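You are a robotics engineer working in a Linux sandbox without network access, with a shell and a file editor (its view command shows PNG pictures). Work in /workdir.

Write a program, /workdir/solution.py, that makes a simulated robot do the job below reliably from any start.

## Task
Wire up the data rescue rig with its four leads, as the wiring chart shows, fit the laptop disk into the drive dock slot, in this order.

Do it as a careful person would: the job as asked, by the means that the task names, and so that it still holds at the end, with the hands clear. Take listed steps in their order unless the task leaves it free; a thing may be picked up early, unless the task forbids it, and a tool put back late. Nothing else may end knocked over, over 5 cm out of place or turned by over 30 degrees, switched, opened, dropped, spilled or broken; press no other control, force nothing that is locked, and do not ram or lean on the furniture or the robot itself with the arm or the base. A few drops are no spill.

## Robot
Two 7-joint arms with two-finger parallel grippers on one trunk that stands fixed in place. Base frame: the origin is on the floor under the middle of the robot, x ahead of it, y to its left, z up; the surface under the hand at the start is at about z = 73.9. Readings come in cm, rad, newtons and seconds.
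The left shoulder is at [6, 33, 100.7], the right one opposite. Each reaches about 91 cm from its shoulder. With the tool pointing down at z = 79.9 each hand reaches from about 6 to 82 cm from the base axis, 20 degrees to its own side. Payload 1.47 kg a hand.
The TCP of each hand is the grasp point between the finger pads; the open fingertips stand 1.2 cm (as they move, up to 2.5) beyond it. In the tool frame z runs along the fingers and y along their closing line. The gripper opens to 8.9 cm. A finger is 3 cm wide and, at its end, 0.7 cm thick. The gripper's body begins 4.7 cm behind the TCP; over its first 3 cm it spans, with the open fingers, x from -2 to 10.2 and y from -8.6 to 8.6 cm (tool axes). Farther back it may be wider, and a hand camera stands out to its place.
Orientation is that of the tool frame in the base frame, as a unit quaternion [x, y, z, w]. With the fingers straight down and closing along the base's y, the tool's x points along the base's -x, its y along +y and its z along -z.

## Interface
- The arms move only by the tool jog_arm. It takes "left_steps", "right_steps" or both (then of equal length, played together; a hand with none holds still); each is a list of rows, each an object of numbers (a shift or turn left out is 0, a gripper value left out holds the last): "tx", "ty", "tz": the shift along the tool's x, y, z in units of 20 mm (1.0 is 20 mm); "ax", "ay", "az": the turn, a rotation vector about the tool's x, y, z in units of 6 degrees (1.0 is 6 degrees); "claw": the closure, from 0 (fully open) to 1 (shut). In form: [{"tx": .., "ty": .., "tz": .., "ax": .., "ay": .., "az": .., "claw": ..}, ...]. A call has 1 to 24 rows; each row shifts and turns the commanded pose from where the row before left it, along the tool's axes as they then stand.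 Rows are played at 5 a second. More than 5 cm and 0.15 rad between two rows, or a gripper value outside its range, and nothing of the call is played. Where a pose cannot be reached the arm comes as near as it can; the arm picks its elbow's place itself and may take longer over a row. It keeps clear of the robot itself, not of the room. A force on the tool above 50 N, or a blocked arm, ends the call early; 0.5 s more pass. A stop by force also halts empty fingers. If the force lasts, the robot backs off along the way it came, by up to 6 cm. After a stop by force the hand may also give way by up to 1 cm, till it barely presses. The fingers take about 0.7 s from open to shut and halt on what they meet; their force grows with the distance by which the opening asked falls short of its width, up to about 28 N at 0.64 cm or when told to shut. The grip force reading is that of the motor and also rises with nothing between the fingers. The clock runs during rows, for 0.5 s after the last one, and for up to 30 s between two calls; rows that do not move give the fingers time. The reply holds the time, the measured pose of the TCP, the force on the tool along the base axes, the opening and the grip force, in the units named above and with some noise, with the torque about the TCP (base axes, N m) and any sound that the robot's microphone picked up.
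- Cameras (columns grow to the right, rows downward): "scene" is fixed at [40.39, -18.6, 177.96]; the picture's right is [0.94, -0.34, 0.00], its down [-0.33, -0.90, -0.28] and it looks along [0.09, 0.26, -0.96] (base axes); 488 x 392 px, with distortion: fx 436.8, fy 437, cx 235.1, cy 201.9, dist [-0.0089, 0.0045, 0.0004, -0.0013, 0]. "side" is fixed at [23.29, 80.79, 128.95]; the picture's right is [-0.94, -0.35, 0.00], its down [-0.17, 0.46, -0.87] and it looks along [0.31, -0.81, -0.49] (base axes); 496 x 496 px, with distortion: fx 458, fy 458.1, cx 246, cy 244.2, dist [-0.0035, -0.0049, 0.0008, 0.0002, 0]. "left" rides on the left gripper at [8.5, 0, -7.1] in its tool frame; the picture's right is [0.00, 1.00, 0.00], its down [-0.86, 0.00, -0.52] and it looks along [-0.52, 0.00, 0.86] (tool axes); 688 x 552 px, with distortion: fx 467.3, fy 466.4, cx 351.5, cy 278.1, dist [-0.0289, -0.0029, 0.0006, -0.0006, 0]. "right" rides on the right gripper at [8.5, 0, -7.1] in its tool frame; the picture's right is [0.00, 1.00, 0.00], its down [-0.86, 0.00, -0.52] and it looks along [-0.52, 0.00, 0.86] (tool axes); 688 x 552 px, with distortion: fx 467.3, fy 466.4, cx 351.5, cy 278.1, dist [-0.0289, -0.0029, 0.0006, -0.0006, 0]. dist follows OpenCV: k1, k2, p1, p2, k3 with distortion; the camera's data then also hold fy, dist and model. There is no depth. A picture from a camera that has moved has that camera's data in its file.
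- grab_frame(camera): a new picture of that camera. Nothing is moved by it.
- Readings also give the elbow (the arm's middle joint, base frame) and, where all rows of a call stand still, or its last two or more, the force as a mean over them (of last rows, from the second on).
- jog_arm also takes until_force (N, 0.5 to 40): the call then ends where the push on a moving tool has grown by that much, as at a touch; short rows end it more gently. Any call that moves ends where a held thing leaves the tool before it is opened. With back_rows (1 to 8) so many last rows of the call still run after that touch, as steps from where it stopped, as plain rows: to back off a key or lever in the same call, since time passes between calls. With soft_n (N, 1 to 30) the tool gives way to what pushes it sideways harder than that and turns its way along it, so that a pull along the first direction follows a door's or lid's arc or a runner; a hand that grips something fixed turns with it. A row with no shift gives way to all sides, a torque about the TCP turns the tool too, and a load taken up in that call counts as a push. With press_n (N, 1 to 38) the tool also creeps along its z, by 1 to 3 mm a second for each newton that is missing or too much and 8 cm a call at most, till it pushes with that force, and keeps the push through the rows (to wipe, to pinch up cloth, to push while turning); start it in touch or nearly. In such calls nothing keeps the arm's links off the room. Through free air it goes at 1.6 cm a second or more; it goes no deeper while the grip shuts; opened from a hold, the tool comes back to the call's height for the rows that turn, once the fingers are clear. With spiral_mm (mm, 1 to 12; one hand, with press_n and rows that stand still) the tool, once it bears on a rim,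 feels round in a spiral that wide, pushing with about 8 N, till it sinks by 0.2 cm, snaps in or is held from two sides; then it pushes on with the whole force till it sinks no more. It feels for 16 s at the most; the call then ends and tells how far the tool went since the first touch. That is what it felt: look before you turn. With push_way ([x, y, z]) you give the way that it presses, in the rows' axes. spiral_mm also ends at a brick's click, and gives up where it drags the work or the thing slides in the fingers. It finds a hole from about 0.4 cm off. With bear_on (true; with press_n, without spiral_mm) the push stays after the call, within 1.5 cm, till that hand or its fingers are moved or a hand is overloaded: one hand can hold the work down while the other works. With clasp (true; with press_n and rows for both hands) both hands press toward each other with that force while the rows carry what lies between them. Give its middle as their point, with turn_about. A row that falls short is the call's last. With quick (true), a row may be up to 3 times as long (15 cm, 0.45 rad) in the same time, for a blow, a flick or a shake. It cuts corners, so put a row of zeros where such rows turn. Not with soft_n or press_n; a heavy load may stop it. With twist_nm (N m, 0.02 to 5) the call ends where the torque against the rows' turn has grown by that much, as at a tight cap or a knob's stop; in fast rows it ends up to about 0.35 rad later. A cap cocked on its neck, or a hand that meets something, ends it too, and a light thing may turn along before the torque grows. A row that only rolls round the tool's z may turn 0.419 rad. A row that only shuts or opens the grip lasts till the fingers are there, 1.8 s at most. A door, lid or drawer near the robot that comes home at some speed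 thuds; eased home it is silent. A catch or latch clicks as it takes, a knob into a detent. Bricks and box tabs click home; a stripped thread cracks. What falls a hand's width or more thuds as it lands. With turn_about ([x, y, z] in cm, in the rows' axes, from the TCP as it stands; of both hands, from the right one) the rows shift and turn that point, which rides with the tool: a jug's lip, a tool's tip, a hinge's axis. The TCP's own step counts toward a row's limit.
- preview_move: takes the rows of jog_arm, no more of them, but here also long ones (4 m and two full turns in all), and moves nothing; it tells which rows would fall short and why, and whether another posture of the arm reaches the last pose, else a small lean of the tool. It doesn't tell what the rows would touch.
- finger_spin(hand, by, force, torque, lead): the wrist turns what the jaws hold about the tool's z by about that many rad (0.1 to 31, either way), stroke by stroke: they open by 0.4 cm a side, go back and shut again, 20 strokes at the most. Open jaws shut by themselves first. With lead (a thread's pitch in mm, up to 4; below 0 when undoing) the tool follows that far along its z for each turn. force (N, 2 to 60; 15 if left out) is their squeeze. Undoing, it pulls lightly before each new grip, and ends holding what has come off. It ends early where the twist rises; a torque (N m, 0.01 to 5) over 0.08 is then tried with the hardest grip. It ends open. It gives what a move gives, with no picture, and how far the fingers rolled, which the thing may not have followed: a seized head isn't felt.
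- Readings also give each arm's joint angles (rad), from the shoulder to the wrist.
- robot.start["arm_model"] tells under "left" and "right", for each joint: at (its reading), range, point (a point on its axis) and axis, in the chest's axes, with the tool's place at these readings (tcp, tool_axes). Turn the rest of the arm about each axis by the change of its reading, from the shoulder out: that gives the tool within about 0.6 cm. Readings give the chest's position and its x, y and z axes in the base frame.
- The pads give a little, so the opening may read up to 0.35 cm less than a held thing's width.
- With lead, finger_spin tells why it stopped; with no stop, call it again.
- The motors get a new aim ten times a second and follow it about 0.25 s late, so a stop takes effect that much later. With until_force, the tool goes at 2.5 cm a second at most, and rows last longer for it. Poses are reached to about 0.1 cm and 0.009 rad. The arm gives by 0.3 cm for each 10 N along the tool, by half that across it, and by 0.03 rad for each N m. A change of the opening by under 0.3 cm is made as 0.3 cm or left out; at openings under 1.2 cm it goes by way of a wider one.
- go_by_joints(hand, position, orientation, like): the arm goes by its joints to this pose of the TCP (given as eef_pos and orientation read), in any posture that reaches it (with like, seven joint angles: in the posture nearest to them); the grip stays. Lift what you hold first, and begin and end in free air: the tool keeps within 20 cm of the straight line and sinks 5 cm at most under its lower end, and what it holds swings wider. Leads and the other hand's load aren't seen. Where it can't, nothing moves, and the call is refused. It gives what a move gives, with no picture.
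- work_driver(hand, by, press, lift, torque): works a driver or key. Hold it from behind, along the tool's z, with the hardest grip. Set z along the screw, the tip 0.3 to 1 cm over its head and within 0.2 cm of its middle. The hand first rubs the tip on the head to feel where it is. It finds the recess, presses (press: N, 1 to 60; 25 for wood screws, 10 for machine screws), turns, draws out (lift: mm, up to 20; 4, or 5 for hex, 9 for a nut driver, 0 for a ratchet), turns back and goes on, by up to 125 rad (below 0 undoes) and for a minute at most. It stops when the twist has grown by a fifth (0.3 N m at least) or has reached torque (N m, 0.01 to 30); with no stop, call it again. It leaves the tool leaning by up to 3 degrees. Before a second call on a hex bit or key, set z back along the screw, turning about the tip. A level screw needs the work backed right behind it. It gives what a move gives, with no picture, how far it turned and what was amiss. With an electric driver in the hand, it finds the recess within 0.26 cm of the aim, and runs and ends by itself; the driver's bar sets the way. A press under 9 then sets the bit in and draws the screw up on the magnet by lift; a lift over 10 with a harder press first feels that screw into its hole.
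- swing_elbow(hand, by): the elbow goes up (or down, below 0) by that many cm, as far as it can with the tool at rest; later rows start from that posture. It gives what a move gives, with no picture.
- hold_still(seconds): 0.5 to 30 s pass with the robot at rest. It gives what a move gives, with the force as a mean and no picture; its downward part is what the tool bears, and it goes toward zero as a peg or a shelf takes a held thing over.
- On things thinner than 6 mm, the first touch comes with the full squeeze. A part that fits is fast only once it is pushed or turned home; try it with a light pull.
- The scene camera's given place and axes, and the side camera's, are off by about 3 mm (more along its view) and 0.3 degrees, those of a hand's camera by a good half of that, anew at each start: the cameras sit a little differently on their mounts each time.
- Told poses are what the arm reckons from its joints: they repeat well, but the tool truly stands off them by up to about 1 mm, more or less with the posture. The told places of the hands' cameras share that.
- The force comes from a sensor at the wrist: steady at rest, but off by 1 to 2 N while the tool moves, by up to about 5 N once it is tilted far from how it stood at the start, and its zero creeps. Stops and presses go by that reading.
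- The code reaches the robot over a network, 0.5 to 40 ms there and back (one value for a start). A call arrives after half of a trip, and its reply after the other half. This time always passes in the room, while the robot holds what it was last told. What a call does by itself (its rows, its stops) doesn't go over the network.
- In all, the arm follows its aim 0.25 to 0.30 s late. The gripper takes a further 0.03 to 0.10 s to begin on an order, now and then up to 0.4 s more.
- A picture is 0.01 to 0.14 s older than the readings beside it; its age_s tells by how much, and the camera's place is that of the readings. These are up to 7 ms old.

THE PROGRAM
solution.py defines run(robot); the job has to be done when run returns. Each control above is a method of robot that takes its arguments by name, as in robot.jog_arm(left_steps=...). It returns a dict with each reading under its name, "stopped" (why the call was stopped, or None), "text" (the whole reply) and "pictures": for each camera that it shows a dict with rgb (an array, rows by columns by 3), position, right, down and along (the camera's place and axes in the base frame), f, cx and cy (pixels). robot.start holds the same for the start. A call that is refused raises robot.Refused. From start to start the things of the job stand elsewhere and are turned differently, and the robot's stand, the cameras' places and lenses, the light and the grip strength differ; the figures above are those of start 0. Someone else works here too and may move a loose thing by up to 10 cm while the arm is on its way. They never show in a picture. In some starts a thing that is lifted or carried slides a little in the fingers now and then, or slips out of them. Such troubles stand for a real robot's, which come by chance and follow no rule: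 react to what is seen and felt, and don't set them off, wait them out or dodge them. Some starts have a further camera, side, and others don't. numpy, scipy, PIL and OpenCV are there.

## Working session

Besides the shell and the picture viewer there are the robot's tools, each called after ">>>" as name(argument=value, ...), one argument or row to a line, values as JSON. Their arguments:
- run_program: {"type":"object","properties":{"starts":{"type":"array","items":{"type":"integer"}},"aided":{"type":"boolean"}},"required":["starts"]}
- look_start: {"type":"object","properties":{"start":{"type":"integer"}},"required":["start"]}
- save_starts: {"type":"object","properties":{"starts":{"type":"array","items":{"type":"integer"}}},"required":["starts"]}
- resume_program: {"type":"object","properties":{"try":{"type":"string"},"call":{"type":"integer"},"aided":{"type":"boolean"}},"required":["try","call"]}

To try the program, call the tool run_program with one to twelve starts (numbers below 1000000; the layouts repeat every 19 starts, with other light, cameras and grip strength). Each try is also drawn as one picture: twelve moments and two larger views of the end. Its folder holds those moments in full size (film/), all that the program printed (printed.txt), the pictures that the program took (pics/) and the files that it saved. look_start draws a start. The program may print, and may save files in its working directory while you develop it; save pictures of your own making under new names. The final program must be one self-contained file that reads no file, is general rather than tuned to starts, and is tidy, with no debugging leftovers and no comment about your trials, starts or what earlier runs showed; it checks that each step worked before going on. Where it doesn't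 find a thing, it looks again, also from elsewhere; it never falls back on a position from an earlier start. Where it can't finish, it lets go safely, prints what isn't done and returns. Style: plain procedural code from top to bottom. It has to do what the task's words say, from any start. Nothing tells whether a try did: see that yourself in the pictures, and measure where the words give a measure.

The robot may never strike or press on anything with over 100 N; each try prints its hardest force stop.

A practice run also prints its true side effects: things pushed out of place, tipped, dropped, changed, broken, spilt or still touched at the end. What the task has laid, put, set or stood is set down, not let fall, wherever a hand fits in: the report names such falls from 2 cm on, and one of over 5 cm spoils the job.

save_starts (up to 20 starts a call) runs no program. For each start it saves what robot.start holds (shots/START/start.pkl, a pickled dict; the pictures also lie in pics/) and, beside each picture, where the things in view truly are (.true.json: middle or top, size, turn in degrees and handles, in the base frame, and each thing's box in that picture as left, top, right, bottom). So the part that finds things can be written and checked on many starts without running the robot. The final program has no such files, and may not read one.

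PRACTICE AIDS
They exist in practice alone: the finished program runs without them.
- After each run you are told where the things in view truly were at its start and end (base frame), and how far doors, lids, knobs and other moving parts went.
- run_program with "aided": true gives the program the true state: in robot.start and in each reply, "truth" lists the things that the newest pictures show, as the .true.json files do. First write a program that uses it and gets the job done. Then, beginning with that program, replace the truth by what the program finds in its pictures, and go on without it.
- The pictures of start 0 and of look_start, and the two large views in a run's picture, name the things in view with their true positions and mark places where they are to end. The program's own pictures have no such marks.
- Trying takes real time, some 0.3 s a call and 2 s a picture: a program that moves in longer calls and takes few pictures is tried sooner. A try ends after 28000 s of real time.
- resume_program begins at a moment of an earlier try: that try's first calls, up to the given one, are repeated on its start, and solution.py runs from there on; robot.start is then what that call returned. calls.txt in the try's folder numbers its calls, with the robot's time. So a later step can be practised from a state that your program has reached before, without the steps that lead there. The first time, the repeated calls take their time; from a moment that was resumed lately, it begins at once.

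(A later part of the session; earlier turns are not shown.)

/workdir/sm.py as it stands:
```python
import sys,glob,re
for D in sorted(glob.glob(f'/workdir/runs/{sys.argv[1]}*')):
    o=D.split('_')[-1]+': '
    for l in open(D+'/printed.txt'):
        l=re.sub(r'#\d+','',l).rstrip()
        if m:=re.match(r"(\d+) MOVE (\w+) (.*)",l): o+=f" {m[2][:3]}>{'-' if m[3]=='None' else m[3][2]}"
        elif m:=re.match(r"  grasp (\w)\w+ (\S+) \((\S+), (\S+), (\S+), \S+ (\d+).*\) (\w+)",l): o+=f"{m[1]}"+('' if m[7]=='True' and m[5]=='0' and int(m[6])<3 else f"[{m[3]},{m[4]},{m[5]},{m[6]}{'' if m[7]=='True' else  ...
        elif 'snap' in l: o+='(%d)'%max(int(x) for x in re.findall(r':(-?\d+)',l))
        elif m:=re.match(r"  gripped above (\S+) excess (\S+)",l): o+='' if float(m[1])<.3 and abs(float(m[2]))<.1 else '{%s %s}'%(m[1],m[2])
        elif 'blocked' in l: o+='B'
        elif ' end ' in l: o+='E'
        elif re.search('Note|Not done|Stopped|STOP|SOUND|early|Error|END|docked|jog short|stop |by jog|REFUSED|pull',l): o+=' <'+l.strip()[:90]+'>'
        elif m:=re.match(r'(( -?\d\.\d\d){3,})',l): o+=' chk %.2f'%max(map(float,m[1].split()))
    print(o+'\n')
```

>>> run_program(
  starts=[49,56,58,59,60,61,62,63,64,65,69,72],
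)

```text
start 49: the program ran to its end; ended at 531 s after 423 calls; force stops 0; side effects: none; picture: runs/013_start49/film.png
truly, at the start (base frame, cm): red power lead middle [42.2, 16.1, 73.9]; red power plug middle [52.1, 20.7, 74.2], turned -78.0 degrees; red power plug middle [53.2, 15.8, 74.2], turned -78.0 degrees; blue data lead middle [43.7, 2.7, 74.0]; blue data plug middle [53.2, 8.0, 74.1], turned -73.0 degrees; blue data plug middle [54.6, 3.2, 74.1], turned -73.0 degrees; yellow network lead middle [37.2, -1.8, 74.0]; yellow network plug middle [47.8, -4.6, 74.3], turned -120.0 degrees; yellow network plug middle [45.6, -9.1, 74.3], turned -118.0 degrees; black video lead middle [41.1, -27.3, 73.9]; black video plug middle [55.2, -28.9, 74.1], turned -117.0 degrees; black video plug middle [50.7, -37.8, 74.1], turned -117.0 degrees; laptop disk middle [55.8, 38.4, 79.3], turned -1.0 degrees; drive dock slot top [69.7, 15.7, 78.0], turned -92.0 degrees; drive stand middle [55.8, 38.4, 75.0], turned -1.0 degrees; return label middle [51.5, 60.7, 81.1], turned -92.0 degrees
truly, at the end (base frame, cm): red power lead middle [53.4, 24.6, 76.1]; red power plug middle [63.7, 29.9, 78.1], turned -91.0 degrees; red power plug middle [63.4, 18.7, 78.1], turned -92.0 degrees; blue data lead middle [54.8, 0.7, 76.7]; blue data plug middle [63.2, 13.1, 78.1], turned -91.0 degrees; blue data plug middle [61.9, -5.4, 74.2], turned -50.0 degrees; yellow network lead middle [53.6, -14.9, 76.0]; yellow network plug middle [62.7, -12.4, 78.1], turned -93.0 degrees; yellow network plug middle [62.4, -24.1, 78.1], turned -92.0 degrees; black video lead middle [52.0, -22.8, 75.8]; black video plug middle [62.6, -7.2, 78.1], turned -91.0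 degrees; black video plug middle [61.8, -39.1, 78.1], turned -92.0 degrees; laptop disk middle [55.8, 38.4, 79.3], turned -1.0 degrees; drive dock slot top [69.7, 15.7, 78.0], turned -92.0 degrees; drive stand middle [55.8, 38.4, 75.0], turned -1.0 degrees; return label middle [51.5, 60.7, 81.1], turned -92.0 degrees

start 56: the program ran to its end; ended at 574 s after 489 calls; force stops 0; side effects: none; picture: runs/013_start56/film.png
truly, at the start (base frame, cm): red power lead middle [50.1, 24.2, 73.6]; red power plug middle [61.2, 25.8, 73.9], turned -112.0 degrees; red power plug middle [59.3, 21.2, 73.9], turned -112.0 degrees; blue data lead middle [45.8, 5.8, 73.6]; blue data plug middle [56.7, 6.2, 73.8], turned -101.0 degrees; blue data plug middle [55.7, 1.3, 73.8], turned -101.0 degrees; yellow network lead middle [42.6, -7.8, 73.6]; yellow network plug middle [53.5, -5.6, 74.0], turned -92.0 degrees; yellow network plug middle [53.4, -10.6, 74.0], turned -91.0 degrees; black video lead middle [28.8, -20.0, 73.4]; black video plug middle [43.0, -19.0, 73.9], turned -106.0 degrees; black video plug middle [40.2, -28.6, 73.9], turned -106.0 degrees; laptop disk middle [50.3, 31.3, 79.0], turned -44.0 degrees; drive dock slot top [69.5, 9.3, 77.7], turned -97.0 degrees; drive stand middle [50.3, 31.3, 74.7], turned -44.0 degrees
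truly, at the end (base frame, cm): red power lead middle [54.4, 17.7, 75.8]; red power plug middle [64.8, 24.0, 77.8], turned -97.0 degrees; red power plug middle [63.4, 12.9, 77.8], turned -97.0 degrees; blue data lead middle [52.0, 3.6, 75.9]; blue data plug middle [62.7, 7.3, 77.8], turned -97.0 degrees; blue data plug middle [61.5, -2.5, 77.8], turned -97.0 degrees; yellow network lead middle [49.0, -22.6, 75.7]; yellow network plug middle [59.9, -18.1, 77.8], turned -97.0 degrees; yellow network plug middle [58.5, -29.7, 77.8], turned -97.0 degrees; black video lead middle [48.2, -27.4, 75.8]; black video plug middle [60.3, -12.8, 77.8], turned -97.0 degrees; black video plug middle [56.5, -44.5, 77.8], turned -97.0 degrees; laptop disk middle [69.5, 9.3, 82.7], turned -97.0 degrees; drive dock slot top [69.5, 9.3, 77.7], turned -97.0 degrees; drive stand middle [50.2, 31.3, 74.7], turned -44.0 degrees; return label middle [55.6, 55.8, 80.9], turned -97.0 degrees

start 58: the program ran to its end; ended at 523 s after 438 calls; force stops 0; side effects: none; picture: runs/013_start58/film.png
truly, at the start (base frame, cm): red power lead middle [35.7, 11.8, 74.6]; red power plug middle [46.6, 11.6, 74.8], turned -104.0 degrees; red power plug middle [45.3, 6.7, 74.8], turned -104.0 degrees; blue data lead middle [42.4, 3.0, 74.5]; blue data plug middle [52.3, -1.7, 74.7], turned -128.0 degrees; blue data plug middle [49.2, -5.6, 74.7], turned -128.0 degrees; yellow network lead middle [32.5, -26.4, 74.5]; yellow network plug middle [43.4, -24.2, 74.9], turned -92.0 degrees; yellow network plug middle [43.2, -29.2, 74.9], turned -92.0 degrees; black video lead middle [28.9, -44.8, 74.5]; black video plug middle [39.0, -34.9, 74.8], turned -66.0 degrees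; black video plug middle [43.0, -44.1, 74.8], turned -66.0 degrees; laptop disk middle [55.6, 27.5, 79.9], turned -26.0 degrees; drive dock slot top [64.3, 1.3, 78.6], turned -92.0 degrees
truly, at the end (base frame, cm): red power lead middle [48.1, 10.4, 76.6]; red power plug middle [58.5, 15.6, 78.7], turned -92.0 degrees; red power plug middle [58.0, 4.4, 78.7], turned -93.0 degrees; blue data lead middle [47.3, -5.7, 76.8]; blue data plug middle [57.7, -1.2, 78.7], turned -93.0 degrees; blue data plug middle [57.3, -11.1, 78.7], turned -92.0 degrees; yellow network lead middle [46.3, -32.0, 76.6]; yellow network plug middle [56.8, -26.7, 78.7], turned -92.0 degrees; yellow network plug middle [56.3, -38.4, 78.7], turned -93.0 degrees; black video lead middle [45.9, -37.0, 76.7]; black video plug middle [56.8, -21.5, 78.7], turned -92.0 degrees; black video plug middle [55.5, -53.3, 78.7], turned -93.0 degrees; laptop disk middle [64.3, 1.3, 83.6], turned -92.0 degrees; drive dock slot top [64.3, 1.3, 78.6], turned -92.0 degrees; return label middle [46.8, 46.6, 81.8], turned -92.0 degrees; label feeder middle [51.9, 46.4, 78.0], turned -92.0 degrees

start 59: the program ran to its end; ended at 584 s after 474 calls; force stops 0; side effects: none; picture: runs/013_start59/film.png
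truly, at the start (base frame, cm): red power lead middle [37.8, 4.1, 75.2]; red power plug middle [46.3, 10.9, 75.5], turned -65.0 degrees; red power plug middle [48.4, 6.3, 75.5], turned -67.0 degrees; blue data lead middle [38.9, -5.6, 75.1]; blue data plug middle [48.4, 0.4, 75.4], turned -69.0 degrees; blue data plug middle [49.5, -4.3, 75.4], turned -69.0 degrees; yellow network lead middle [38.4, -30.5, 75.2]; yellow network plug middle [48.6, -26.0, 75.6], turned -79.0 degrees; yellow network plug middle [49.5, -31.0, 75.6], turned -79.0 degrees; black video lead middle [26.9, -37.1, 75.2]; black video plug middle [41.1, -36.0, 75.4], turned -107.0 degrees; black video plug middle [38.2, -45.6, 75.4], turned -106.0 degrees; laptop disk middle [55.5, 27.6, 80.6], turned 19.0 degrees; drive dock slot top [65.5, 4.2, 79.3], turned -96.0 degrees; drive stand middle [55.5, 27.6, 76.2], turned 19.0 degrees
truly, at the end (base frame, cm): red power lead middle [50.0, 14.3, 77.3]; red power plug middle [60.7, 18.8, 79.3], turned -96.0 degrees; red power plug middle [59.5, 7.7, 79.4], turned -96.0 degrees; blue data lead middle [48.1, -1.6, 77.4]; blue data plug middle [58.8, 2.1, 79.4], turned -96.0 degrees; blue data plug middle [57.7, -7.7, 79.3], turned -96.0 degrees; yellow network lead middle [45.3, -27.9, 77.3]; yellow network plug middle [56.1, -23.3, 79.4], turned -96.0 degrees; yellow network plug middle [54.8, -34.9, 79.4], turned -97.0 degrees; black video lead middle [44.5, -32.8, 77.4]; black video plug middle [56.5, -18.1, 79.4], turned -96.0 degrees; black video plug middle [53.0, -49.8, 79.3], turned -97.0 degrees; laptop disk middle [65.6, 4.1, 84.3], turned -96.0 degrees; drive dock slot top [65.5, 4.2, 79.3], turned -96.0 degrees; return label middle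 [51.2, 50.5, 82.4], turned -96.0 degrees; drive stand middle [55.5, 27.7, 76.2], turned 19.0 degrees

start 60: the program ran to its end; ended at 533 s after 461 calls; force stops 0; side effects: none; picture: runs/013_start60/film.png
truly, at the start (base frame, cm): red power lead middle [42.1, 28.7, 74.5]; red power plug middle [52.1, 24.4, 74.8], turned -127.0 degrees; red power plug middle [49.1, 20.4, 74.8], turned -127.0 degrees; blue data lead middle [41.9, 8.6, 74.5]; blue data plug middle [51.8, 13.2, 74.7], turned -78.0 degrees; blue data plug middle [52.9, 8.3, 74.7], turned -78.0 degrees; yellow network lead middle [38.9, -6.2, 74.5]; yellow network plug middle [49.3, -2.4, 74.9], turned -83.0 degrees; yellow network plug middle [49.9, -7.4, 74.9], turned -83.0 degrees; black video lead middle [27.3, -24.4, 74.3]; black video plug middle [41.5, -24.6, 74.8], turned -112.0 degrees; black video plug middle [37.8, -34.0, 74.8], turned -111.0 degrees; laptop disk middle [56.8, 40.3, 79.9], turned 24.0 degrees; drive dock slot top [66.4, 12.1, 78.6], turned -94.0 degrees; drive stand middle [56.8, 40.3, 75.6], turned 24.0 degrees; return label middle [50.6, 58.0, 81.8], turned -94.0 degrees
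truly, at the end (base frame, cm): red power lead middle [50.6, 21.8, 76.7]; red power plug middle [61.1, 26.6, 78.7], turned -95.0 degrees; red power plug middle [60.3, 15.4, 78.7], turned -95.0 degrees; blue data lead middle [49.2, 5.7, 76.8]; blue data plug middle [59.8, 9.8, 78.7], turned -94.0 degrees; blue data plug middle [59.0, 0.0, 78.7], turned -95.0 degrees; yellow network lead middle [47.3, -20.6, 76.6]; yellow network plug middle [58.0, -15.7, 78.7], turned -94.0 degrees; yellow network plug middle [57.1, -27.3, 78.7], turned -95.0 degrees; black video lead middle [46.7, -25.5, 76.7]; black video plug middle [58.2, -10.4, 78.7], turned -94.0 degrees; black video plug middle [55.7, -42.2, 78.7], turned -95.0 degrees; laptop disk middle [66.5, 12.1, 83.6], turned -94.0 degrees; drive dock slot top [66.4, 12.1, 78.6], turned -94.0 degrees; return label middle [50.6, 58.0, 81.8], turned -94.0 degrees; drive stand middle [56.8, 40.3, 75.6], turned 24.0 degrees

start 61: the program ran to its end; ended at 568 s after 473 calls; force stops 0; side effects: none; picture: runs/013_start61/film.png
truly, at the start (base frame, cm): red power lead middle [39.0, 23.2, 73.8]; red power plug middle [49.8, 21.8, 74.1], turned -111.0 degrees; red power plug middle [48.0, 17.1, 74.1], turned -111.0 degrees; blue data lead middle [45.4, -4.0, 73.8]; blue data plug middle [56.3, -3.4, 74.0], turned -100.0 degrees; blue data plug middle [55.4, -8.3, 74.0], turned -100.0 degrees; yellow network lead middle [45.9, -15.9, 73.8]; yellow network plug middle [57.0, -17.0, 74.2], turned -109.0 degrees; yellow network plug middle [55.4, -21.7, 74.2], turned -109.0 degrees; black video lead middle [44.3, -41.5, 73.7]; black video plug middle [51.9, -29.5, 74.0], turned -53.0 degrees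; black video plug middle [57.9, -37.5, 74.0], turned -53.0 degrees; laptop disk middle [40.1, 33.6, 79.2], turned -24.0 degrees; drive dock slot top [65.2, 11.4, 77.9], turned -85.0 degrees; drive stand middle [40.1, 33.6, 74.9], turned -24.0 degrees; return label middle [42.1, 54.1, 81.0], turned -85.0 degrees
truly, at the end (base frame, cm): red power lead middle [48.0, 18.4, 76.0]; red power plug middle [57.6, 24.8, 78.0], turned -85.0 degrees; red power plug middle [58.5, 13.7, 78.0], turned -85.0 degrees; blue data lead middle [49.2, 2.3, 76.0]; blue data plug middle [59.0, 8.0, 78.0], turned -85.0 degrees; blue data plug middle [59.8, -1.8, 78.0], turned -85.0 degrees; yellow network lead middle [51.6, -23.9, 75.9]; yellow network plug middle [61.4, -17.3, 78.0], turned -85.0 degrees; yellow network plug middle [62.3, -29.0, 77.9], turned -86.0 degrees; black video lead middle [51.8, -28.9, 76.0]; black video plug middle [60.7, -12.1, 78.0], turned -85.0 degrees; black video plug middle [63.4, -43.9, 77.9], turned -86.0 degrees; laptop disk middle [65.2, 11.3, 82.9], turned -85.0 degrees; drive dock slot top [65.2, 11.4, 77.9], turned -85.0 degrees; drive stand middle [40.1, 33.7, 74.9], turned -24.0 degrees; return label middle [42.1, 54.1, 81.0], turned -85.0 degrees

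start 62: the program ran to its end; ended at 512 s after 442 calls; force stops 0; side effects: none; picture: runs/013_start62/film.png
truly, at the start (base frame, cm): red power lead middle [42.1, 17.3, 74.0]; red power plug middle [52.1, 21.6, 74.3], turned -80.0 degrees; red power plug middle [52.9, 16.7, 74.3], turned -80.0 degrees; blue data lead middle [39.4, -8.9, 74.0]; blue data plug middle [49.3, -4.3, 74.2], turned -78.0 degrees; blue data plug middle [50.3, -9.2, 74.2], turned -78.0 degrees; yellow network lead middle [37.1, -25.3, 74.1]; yellow network plug middle [47.8, -22.4, 74.4], turned -88.0 degrees; yellow network plug middle [48.0, -27.4, 74.4], turned -88.0 degrees; black video lead middle [35.1, -40.9, 74.0]; black video plug middle [48.3, -35.7, 74.3], turned -89.0 degrees; black video plug middle [48.4, -45.7, 74.3], turned -89.0 degrees; laptop disk middle [38.0, 29.4, 79.4], turned -22.0 degrees; drive dock slot top [64.2, 8.6, 78.1], turned -94.0 degrees; drive stand middle [38.0, 29.4, 75.1], turned -22.0 degrees; wiring chart middle [82.5, -6.5, 90.8], turned -88.0 degrees
truly, at the end (base frame, cm): red power lead middle [48.2, 18.1, 76.1]; red power plug middle [58.7, 23.0, 78.2], turned -94.0 degrees; red power plug middle [57.9, 11.9, 78.2], turned -94.0 degrees; blue data lead middle [47.1, 1.9, 76.3]; blue data plug middle [57.6, 6.3, 78.2], turned -93.0 degrees; blue data plug middle [56.9, -3.6, 78.2], turned -94.0 degrees; yellow network lead middle [45.5, -24.3, 76.1]; yellow network plug middle [56.1, -19.2, 78.2], turned -93.0 degrees; yellow network plug middle [55.4, -30.9, 78.2], turned -94.0 degrees; black video lead middle [45.0, -29.3, 76.3]; black video plug middle [56.3, -14.0, 78.2], turned -93.0 degrees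; black video plug middle [54.2, -45.8, 78.2], turned -94.0 degrees; laptop disk middle [64.2, 8.6, 83.1], turned -94.0 degrees; drive dock slot top [64.2, 8.6, 78.1], turned -94.0 degrees; drive stand middle [37.9, 29.5, 75.1], turned -23.0 degrees

start 63: the program ran to its end; ended at 550 s after 457 calls; force stops 0; side effects: none; picture: runs/013_start63/film.png
truly, at the start (base frame, cm): red power lead middle [48.3, 22.8, 74.8]; red power plug middle [58.5, 26.7, 75.1], turned -82.0 degrees; red power plug middle [59.2, 21.8, 75.1], turned -82.0 degrees; blue data lead middle [47.6, 5.6, 74.8]; blue data plug middle [57.3, 0.6, 75.0], turned -131.0 degrees; blue data plug middle [54.0, -3.2, 75.0], turned -131.0 degrees; yellow network lead middle [44.9, -15.0, 74.8]; yellow network plug middle [55.8, -12.7, 75.2], turned -92.0 degrees; yellow network plug middle [55.7, -17.7, 75.2], turned -91.0 degrees; black video lead middle [34.0, -26.7, 74.8]; black video plug middle [48.0, -24.3, 75.0], turned -101.0 degrees; black video plug middle [46.1, -34.2, 75.0], turned -101.0 degrees; laptop disk middle [50.8, 39.2, 80.2], turned 5.0 degrees; drive dock slot top [72.3, 13.3, 78.9], turned -97.0 degrees; drive stand middle [50.8, 39.2, 75.9], turned 5.0 degrees
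truly, at the end (base frame, cm): red power lead middle [56.9, 23.5, 77.0]; red power plug middle [67.5, 27.9, 79.0], turned -97.0 degrees; red power plug middle [66.2, 16.8, 79.0], turned -97.0 degrees; blue data lead middle [54.8, 7.5, 77.1]; blue data plug middle [65.5, 11.3, 79.0], turned -96.0 degrees; blue data plug middle [64.3, 1.5, 79.0], turned -97.0 degrees; yellow network lead middle [51.8, -18.6, 76.9]; yellow network plug middle [62.7, -14.1, 79.0], turned -97.0 degrees; yellow network plug middle [61.3, -25.7, 79.0], turned -97.0 degrees; black video lead middle [51.0, -23.5, 77.0]; black video plug middle [63.1, -8.9, 79.0], turned -96.0 degrees; black video plug middle [59.3, -40.5, 79.0], turned -97.0 degrees; laptop disk middle [72.3, 13.2, 83.9], turned -97.0 degrees; drive dock slot top [72.3, 13.3, 78.9], turned -97.0 degrees; drive stand middle [50.7, 39.2, 75.9], turned 5.0 degrees; return label middle [58.3, 59.8, 82.0], turned -97.0 degrees

start 64: the program ran to its end; ended at 751 s after 594 calls; force stops 0; side effects: none; picture: runs/013_start64/film.png
truly, at the start (base frame, cm): red power lead middle [28.1, 18.7, 75.1]; red power plug middle [38.7, 21.2, 75.4], turned -90.0 degrees; red power plug middle [38.7, 16.2, 75.4], turned -90.0 degrees; blue data lead middle [42.5, 14.4, 75.0]; blue data plug middle [50.8, 21.7, 75.3], turned -66.0 degrees; blue data plug middle [52.8, 17.1, 75.3], turned -66.0 degrees; yellow network lead middle [45.6, -12.6, 75.1]; yellow network plug middle [53.1, -4.4, 75.5], turned -56.0 degrees; yellow network plug middle [56.0, -8.5, 75.5], turned -56.0 degrees; black video lead middle [35.7, -29.5, 75.0]; black video plug middle [44.9, -18.7, 75.3], turned -61.0 degrees; black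 video plug middle [49.7, -27.4, 75.3], turned -61.0 degrees; laptop disk middle [38.8, 40.8, 80.5], turned 35.0 degrees; drive dock slot top [62.8, 20.6, 79.2], turned -84.0 degrees; drive stand middle [38.8, 40.8, 76.1], turned 35.0 degrees
truly, at the end (base frame, cm): red power lead middle [45.9, 27.4, 77.1]; red power plug middle [54.8, 33.7, 79.2], turned -82.0 degrees; red power plug middle [56.1, 22.6, 79.3], turned -84.0 degrees; blue data lead middle [47.2, 10.5, 77.3]; blue data plug middle [56.7, 17.0, 79.2], turned -84.0 degrees; blue data plug middle [57.8, 7.2, 79.2], turned -84.0 degrees; yellow network lead middle [50.3, -15.2, 77.2]; yellow network plug middle [59.8, -8.3, 79.3], turned -83.0 degrees; yellow network plug middle [61.1, -19.9, 79.3], turned -84.0 degrees; black video lead middle [50.6, -20.1, 77.3]; black video plug middle [59.0, -3.1, 79.3], turned -83.0 degrees; black video plug middle [62.6, -34.8, 79.2], turned -84.0 degrees; laptop disk middle [62.8, 20.5, 84.2], turned -84.0 degrees; drive dock slot top [62.8, 20.6, 79.2], turned -84.0 degrees; drive stand middle [38.8, 40.8, 76.1], turned 35.0 degrees; return label middle [38.6, 62.6, 82.3], turned -84.0 degrees

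start 65: the program ran to its end; ended at 1064 s after 760 calls; force stops 4, the hardest at 69 N; side effects: rig data lead a on the floor; rig data lead b on the floor; picture: runs/013_start65/film.png
truly, at the start (base frame, cm): red power lead middle [45.8, 17.2, 73.5]; red power plug middle [56.6, 19.1, 73.8], turned -94.0 degrees; red power plug middle [56.3, 14.1, 73.8], turned -94.0 degrees; blue data lead middle [41.2, 4.3, 73.4]; blue data plug middle [49.3, 11.7, 73.7], turned -61.0 degrees; blue data plug middle [51.8, 7.3, 73.7], turned -61.0 degrees; yellow network lead middle [43.4, -18.5, 73.5]; yellow network plug middle [54.4, -17.4, 73.9], turned -98.0 degrees; yellow network plug middle [53.8, -22.4, 73.9], turned -98.0 degrees; black video lead middle [38.2, -30.5, 73.4]; black video plug middle [51.7, -26.1, 73.7], turned -93.0 degrees; black video plug middle [51.3, -36.1, 73.7], turned -93.0 degrees; laptop disk middle [49.1, 36.7, 78.9], turned 18.0 degrees; drive dock slot top [67.3, 14.1, 77.6], turned -91.0 degrees; drive stand middle [49.1, 36.7, 74.5], turned 18.0 degrees; return label middle [48.4, 58.9, 80.7], turned -91.0 degrees
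truly, at the end (base frame, cm): red power lead middle [50.8, 22.8, 75.6]; red power plug middle [61.0, 28.2, 77.6], turned -91.0 degrees; red power plug middle [60.9, 17.0, 77.7], turned -91.0 degrees; blue data lead middle [23.9, 33.9, -0.5]; blue data plug middle [29.0, 25.9, -0.2], turned 7.0 degrees; blue data plug middle [11.5, 33.6, -0.3], turned -131.0 degrees; yellow network lead middle [50.4, -19.8, 75.6]; yellow network plug middle [60.7, -14.1, 77.7], turned -90.0 degrees; yellow network plug middle [60.6, -25.8, 77.7], turned -91.0 degrees; black video lead middle [50.1, -24.7, 75.7]; black video plug middle [60.5, -8.9, 77.7], turned -90.0 degrees; black video plug middle [60.2, -40.8, 77.6], turned -91.0 degrees; laptop disk middle [49.1, 36.7, 78.9], turned 18.0 degrees; drive stand middle [49.1, 36.7, 74.5], turned 18.0 degrees; return label middle [48.4, 58.9, 80.7], turned -91.0 degrees; label feeder middle [53.5, 58.8, 76.9], turned -91.0 degrees

start 69: the program ran to its end; ended at 533 s after 448 calls; force stops 0; side effects: none; picture: runs/013_start69/film.png
truly, at the start (base frame, cm): red power lead middle [42.3, 27.1, 75.1]; red power plug middle [52.7, 30.2, 75.4], turned -87.0 degrees; red power plug middle [53.0, 25.2, 75.4], turned -87.0 degrees; blue data lead middle [41.7, 9.4, 75.1]; blue data plug middle [49.3, 17.3, 75.3], turned -57.0 degrees; blue data plug middle [52.0, 13.1, 75.3], turned -57.0 degrees; yellow network lead middle [45.6, -9.2, 75.2]; yellow network plug middle [56.7, -9.1, 75.5], turned -103.0 degrees; yellow network plug middle [55.6, -14.0, 75.5], turned -103.0 degrees; black video lead middle [38.4, -31.1, 75.1]; black video plug middle [49.7, -22.5, 75.4], turned -73.0 degrees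; black video plug middle [52.6, -32.0, 75.4], turned -73.0 degrees; laptop disk middle [51.8, 43.6, 80.6], turned 17.0 degrees; drive dock slot top [65.2, 17.8, 79.2], turned -84.0 degrees; drive stand middle [51.8, 43.6, 76.2], turned 17.0 degrees; return label middle [41.1, 59.9, 82.4], turned -84.0 degrees
truly, at the end (base frame, cm): red power lead middle [47.9, 24.4, 77.3]; red power plug middle [57.3, 31.0, 79.3], turned -84.0 degrees; red power plug middle [58.5, 19.9, 79.3], turned -84.0 degrees; blue data lead middle [49.5, 8.3, 77.4]; blue data plug middle [59.1, 14.3, 79.3], turned -83.0 degrees; blue data plug middle [60.2, 4.5, 79.3], turned -84.0 degrees; yellow network lead middle [52.6, -17.9, 77.2]; yellow network plug middle [62.1, -11.0, 79.3], turned -84.0 degrees; yellow network plug middle [63.4, -22.6, 79.3], turned -84.0 degrees; black video lead middle [52.9, -22.9, 77.4]; black video plug middle [61.4, -5.8, 79.3], turned -83.0 degrees; black video plug middle [64.8, -37.6, 79.3], turned -84.0 degrees; laptop disk middle [65.3, 17.8, 84.2], turned -84.0 degrees; drive dock slot top [65.2, 17.8, 79.2], turned -84.0 degrees; return label middle [41.1, 59.9, 82.4], turned -84.0 degrees; drive stand middle [51.8, 43.6, 76.2], turned 17.0 degrees

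start 72: the program ran to its end; ended at 598 s after 487 calls; force stops 0; side effects: none; picture: runs/013_start72/film.png
truly, at the start (base frame, cm): red power lead middle [34.8, 29.2, 73.6]; red power plug middle [44.7, 24.6, 73.9], turned -128.0 degrees; red power plug middle [41.6, 20.7, 73.9], turned -128.0 degrees; blue data lead middle [41.8, 8.7, 73.6]; blue data plug middle [51.8, 13.1, 73.8], turned -79.0 degrees; blue data plug middle [52.7, 8.2, 73.8], turned -79.0 degrees; yellow network lead middle [31.5, -1.4, 73.7]; yellow network plug middle [42.7, -0.9, 74.0], turned -100.0 degrees; yellow network plug middle [41.7, -5.8, 74.0], turned -100.0 degrees; black video lead middle [30.0, -28.5, 73.6]; black video plug middle [41.0, -19.5, 73.9], turned -71.0 degrees; black video plug middle [44.2, -29.0, 73.9], turned -71.0 degrees; laptop disk middle [46.7, 39.8, 79.1], turned -24.0 degrees; drive dock slot top [63.6, 20.3, 77.7], turned -90.0 degrees; drive stand middle [46.7, 39.8, 74.7], turned -24.0 degrees
truly, at the end (base frame, cm): red power lead middle [47.0, 28.7, 75.8]; red power plug middle [57.1, 34.3, 77.8], turned -90.0 degrees; red power plug middle [57.1, 23.1, 77.8], turned -90.0 degrees; blue data lead middle [46.9, 12.6, 75.9]; blue data plug middle [57.1, 17.5, 77.8], turned -90.0 degrees; blue data plug middle [57.1, 7.6, 77.8], turned -90.0 degrees; yellow network lead middle [47.1, -13.8, 75.8]; yellow network plug middle [57.3, -8.0, 77.8], turned -90.0 degrees; yellow network plug middle [57.4, -19.6, 77.8], turned -90.0 degrees; black video lead middle [46.9, -18.8, 75.9]; black video plug middle [57.1, -2.8, 77.8], turned -90.0 degrees; black video plug middle [57.2, -34.7, 77.8], turned -90.0 degrees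; laptop disk middle [63.6, 20.3, 82.7], turned -90.0 degrees; drive dock slot top [63.6, 20.3, 77.7], turned -90.0 degrees; drive stand middle [46.6, 39.8, 74.7], turned -24.0 degrees; return label middle [44.1, 64.8, 80.9], turned -90.0 degrees
```

```bash
cd /workdir; python sm.py 013 | cut -c1-2200
```

```text
start49:  bla>Sr(15) yel>Br(18) yel>Rl[2.0,10,0,46](25) bla>Rr(13) blu>Dl(16) red>-l[2.0,0,0,0 aside] blu>R <Note: no hand can get at a blue plug> blu>R <Note: no hand can get at a blue plug> blu>R <Note: no hand can get at a blue plug> blu>R <Note: no hand can get at a blue plug> blu>R <Note: no hand can get at a blue plug> red>Pl(23) red>Dl(16) blu>R <Note: no hand can get at a blue plug> blu>R <Note: no hand can get at a blue plug> blu>R <Note: no hand can get at a blue plug> blu>R <Note: no hand can get at a blue plug> blu>R <Note: no hand can get at a blue plug> <Stopped: too many attempts at the leads failed> <Not done: the blue lead is not in RESCUE COMPUTER SOURCE> <Not done: the disk is not in the dock> <END 7 531>

start56:  bla>Sr(12) bla>-r[2.0,0,0,0 aside] yel>Br(16) yel>Rl(12) bla>Rr(15) blu>Rl(19) blu>Dl(10) red>Dl(9) red>Pl(13) chk 0.29 <docked [ 0.    0.01 -0.08] 0.78> <END 8 574>

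start58:  bla>Sr(12) bla>-r[2.0,0,0,0 aside] yel>Br(11) yel>Rr(16) bla>Rr(17) blu>Rr(14) blu>Dr(10) red>Dl(15) red>Pl(13) chk 0.37 <docked [ 0.   -0.03  0.1 ] 0.8> <END 8 524>

start59:  bla>Sr(11) bla>-r[2.5,0,0,0 aside] yel>Br(13) yel>Rr(11) bla>Rr(13) red>-r[2.0,0,0,0 aside] blu>Rr(11) blu>Dl(13) red>Pl(16) red>Dr(12) chk 0.35 <docked [ 0.   -0.01  0.03] 0.79> <END 8 584>

start60:  bla>Sr(23) bla>-r[2.0,0,0,0 aside] yel>Br(10) yel>Rl(12) bla>Rr(15) blu>Rr(19) blu>Dl(20) red>Dl(9) red>Pl(16) chk 0.30 <docked [0.   0.04 0.03] 0.77> <END 8 533>

start61:  bla>Sr(14) bla>-r[2.0,0,0,0 aside] yel>Br(14) yel>Rr(19) bla>Rr(20) blu>Dr[2.0,22,0,0 aside] blu>Rr(11) blu>Dl(12) red>Dl(19) red>Pl(17) chk 0.33 <docked [0.   0.05 0.02] 0.79> <END 8 568>

start62:  bla>Sr(17) yel>Br(16) yel>Rr(11) bla>Rr(13) blu>Dl(18) blu>Rr(10) red>Dl(10) red>Pl(16) chk 0.35 <docked [-0.   -0.    0.01] 0.78> <END 8 512>

start63:  bla>Sr(17) bla>-r[2.0,0,0,0 aside] yel>Br(11) yel>Rr(14) bla>Rr(17) blu>Dr(16) blu>Rr(18) red>Dl(9) red>Pl(20) chk 0.32 <docked [ 0.   -0.04  0.02] 0.78> <END 8 550>

start64:  bla>Sr(16) bla>-r[3.2,10,0,0 aside] yel>Br(11) yel>Rl(16) bla>Rr(22) red>-l[0.2,-22,0,0 aside] blu>Rl(18) blu>Dl(13) red>Pl(15) red>Dr[0.2,0,0,0 aside]{0.12 0.40} <Note: something slipped from the right hand> red>Dl[2.0,-10,0,5]B(24) chk 0.32 <docked [ 0.   -0.02 -0.06] 0.76> <END 8 751>

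start65:  bla>Sr(17) bla>-r[2.0,0,0,0 aside] yel>Br(11) yel>Rr(15) bla>Rr(15) red>-l[2.0,0,0,1 aside] blu>Rl(10) blu>Dl[2.5,10,0,56]{0.41 -0.02}(12) red>Pl(13) red>Dl[1.2,0,0,0 aside] <pull [ 1.5 -4.5  0.2]> <stop None [52.77 18.12 89.12] [52.83 17.11 88.48] [ 10.1 -15.6 -15.4]> <Note: the left arm was held up on its way> <STOP go_by_joints stopped (left hand): the force on the tool passed its limit at 62 N (the> <stop stopped (left hand): the force on the tool passed its limit at 62 N (the readings are> <Note: the left arm was held up on its way> <STOP go_by_joints stopped (left hand): the force on the tool passed its limit at 63 N (the> <stop stopped (left hand): the force on the tool passed its limit at 63 N (the readings are> <Note: the left arm was held up on its way> <STOP go_by_joints stopped (left hand): the force on the tool passed its limit at 69 N (the> <stop stopped (left hand): the force on the tool passed its limit at 69 N (the readings are> <Note: the left arm was held up on its way> <STOP go_by_joints stopped (left hand): the force on the tool passed its limit at 62 N (the> <stop stopped (left hand): the force on the tool passed its limit at 62 N (the readings are> <Note: the left arm was held up on its way> <SOUND heard: pop, pop> red>Dl <SOUND heard: thud, thud>(11) chk 0.94 <Note: no loose blue plug was found> <Note: no loose blue plug was found> <Note: no loose blue plug was found> <Note: no loose blue plug was found> <Note: no loose blue plug was found> <Note: no loose blue plug was found> <Note: no loose blue plug was found> <Note: no loose blue plug was found> <Stopped: too many attempts at the leads failed> <Not done: the blue lead is not in DRIVE DOCK DATA> <Not done: the blue lead is not in RESCUE COMPUTER SOURCE> <Not done: the disk is not in the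 dock> <END 6 1064>

start69:  bla>Sr(18) bla>-r[2.0,0,0,0 aside] yel>Br(11) yel>Rl(13) bla>Rr(12) blu>Rl(13) blu>Dl(17) red>Dl(14) red>Pl(9) chk 0.28 <docked [ 0.   -0.07  0.02] 0.78> <END 8 533>

start72:  bla>Sr(11) bla>-r[2.0,0,0,0 aside] yel>Br(14) yel>Rl(10) bla>Rr(12) blu>Rl[2.0,22,0,0 aside] blu>Rl(18) blu>Dl(10) red>Pl(19) red>Dl(9) chk 0.37 <docked [ 0.    0.   -0.01] 0.77> <END 8 598>
```

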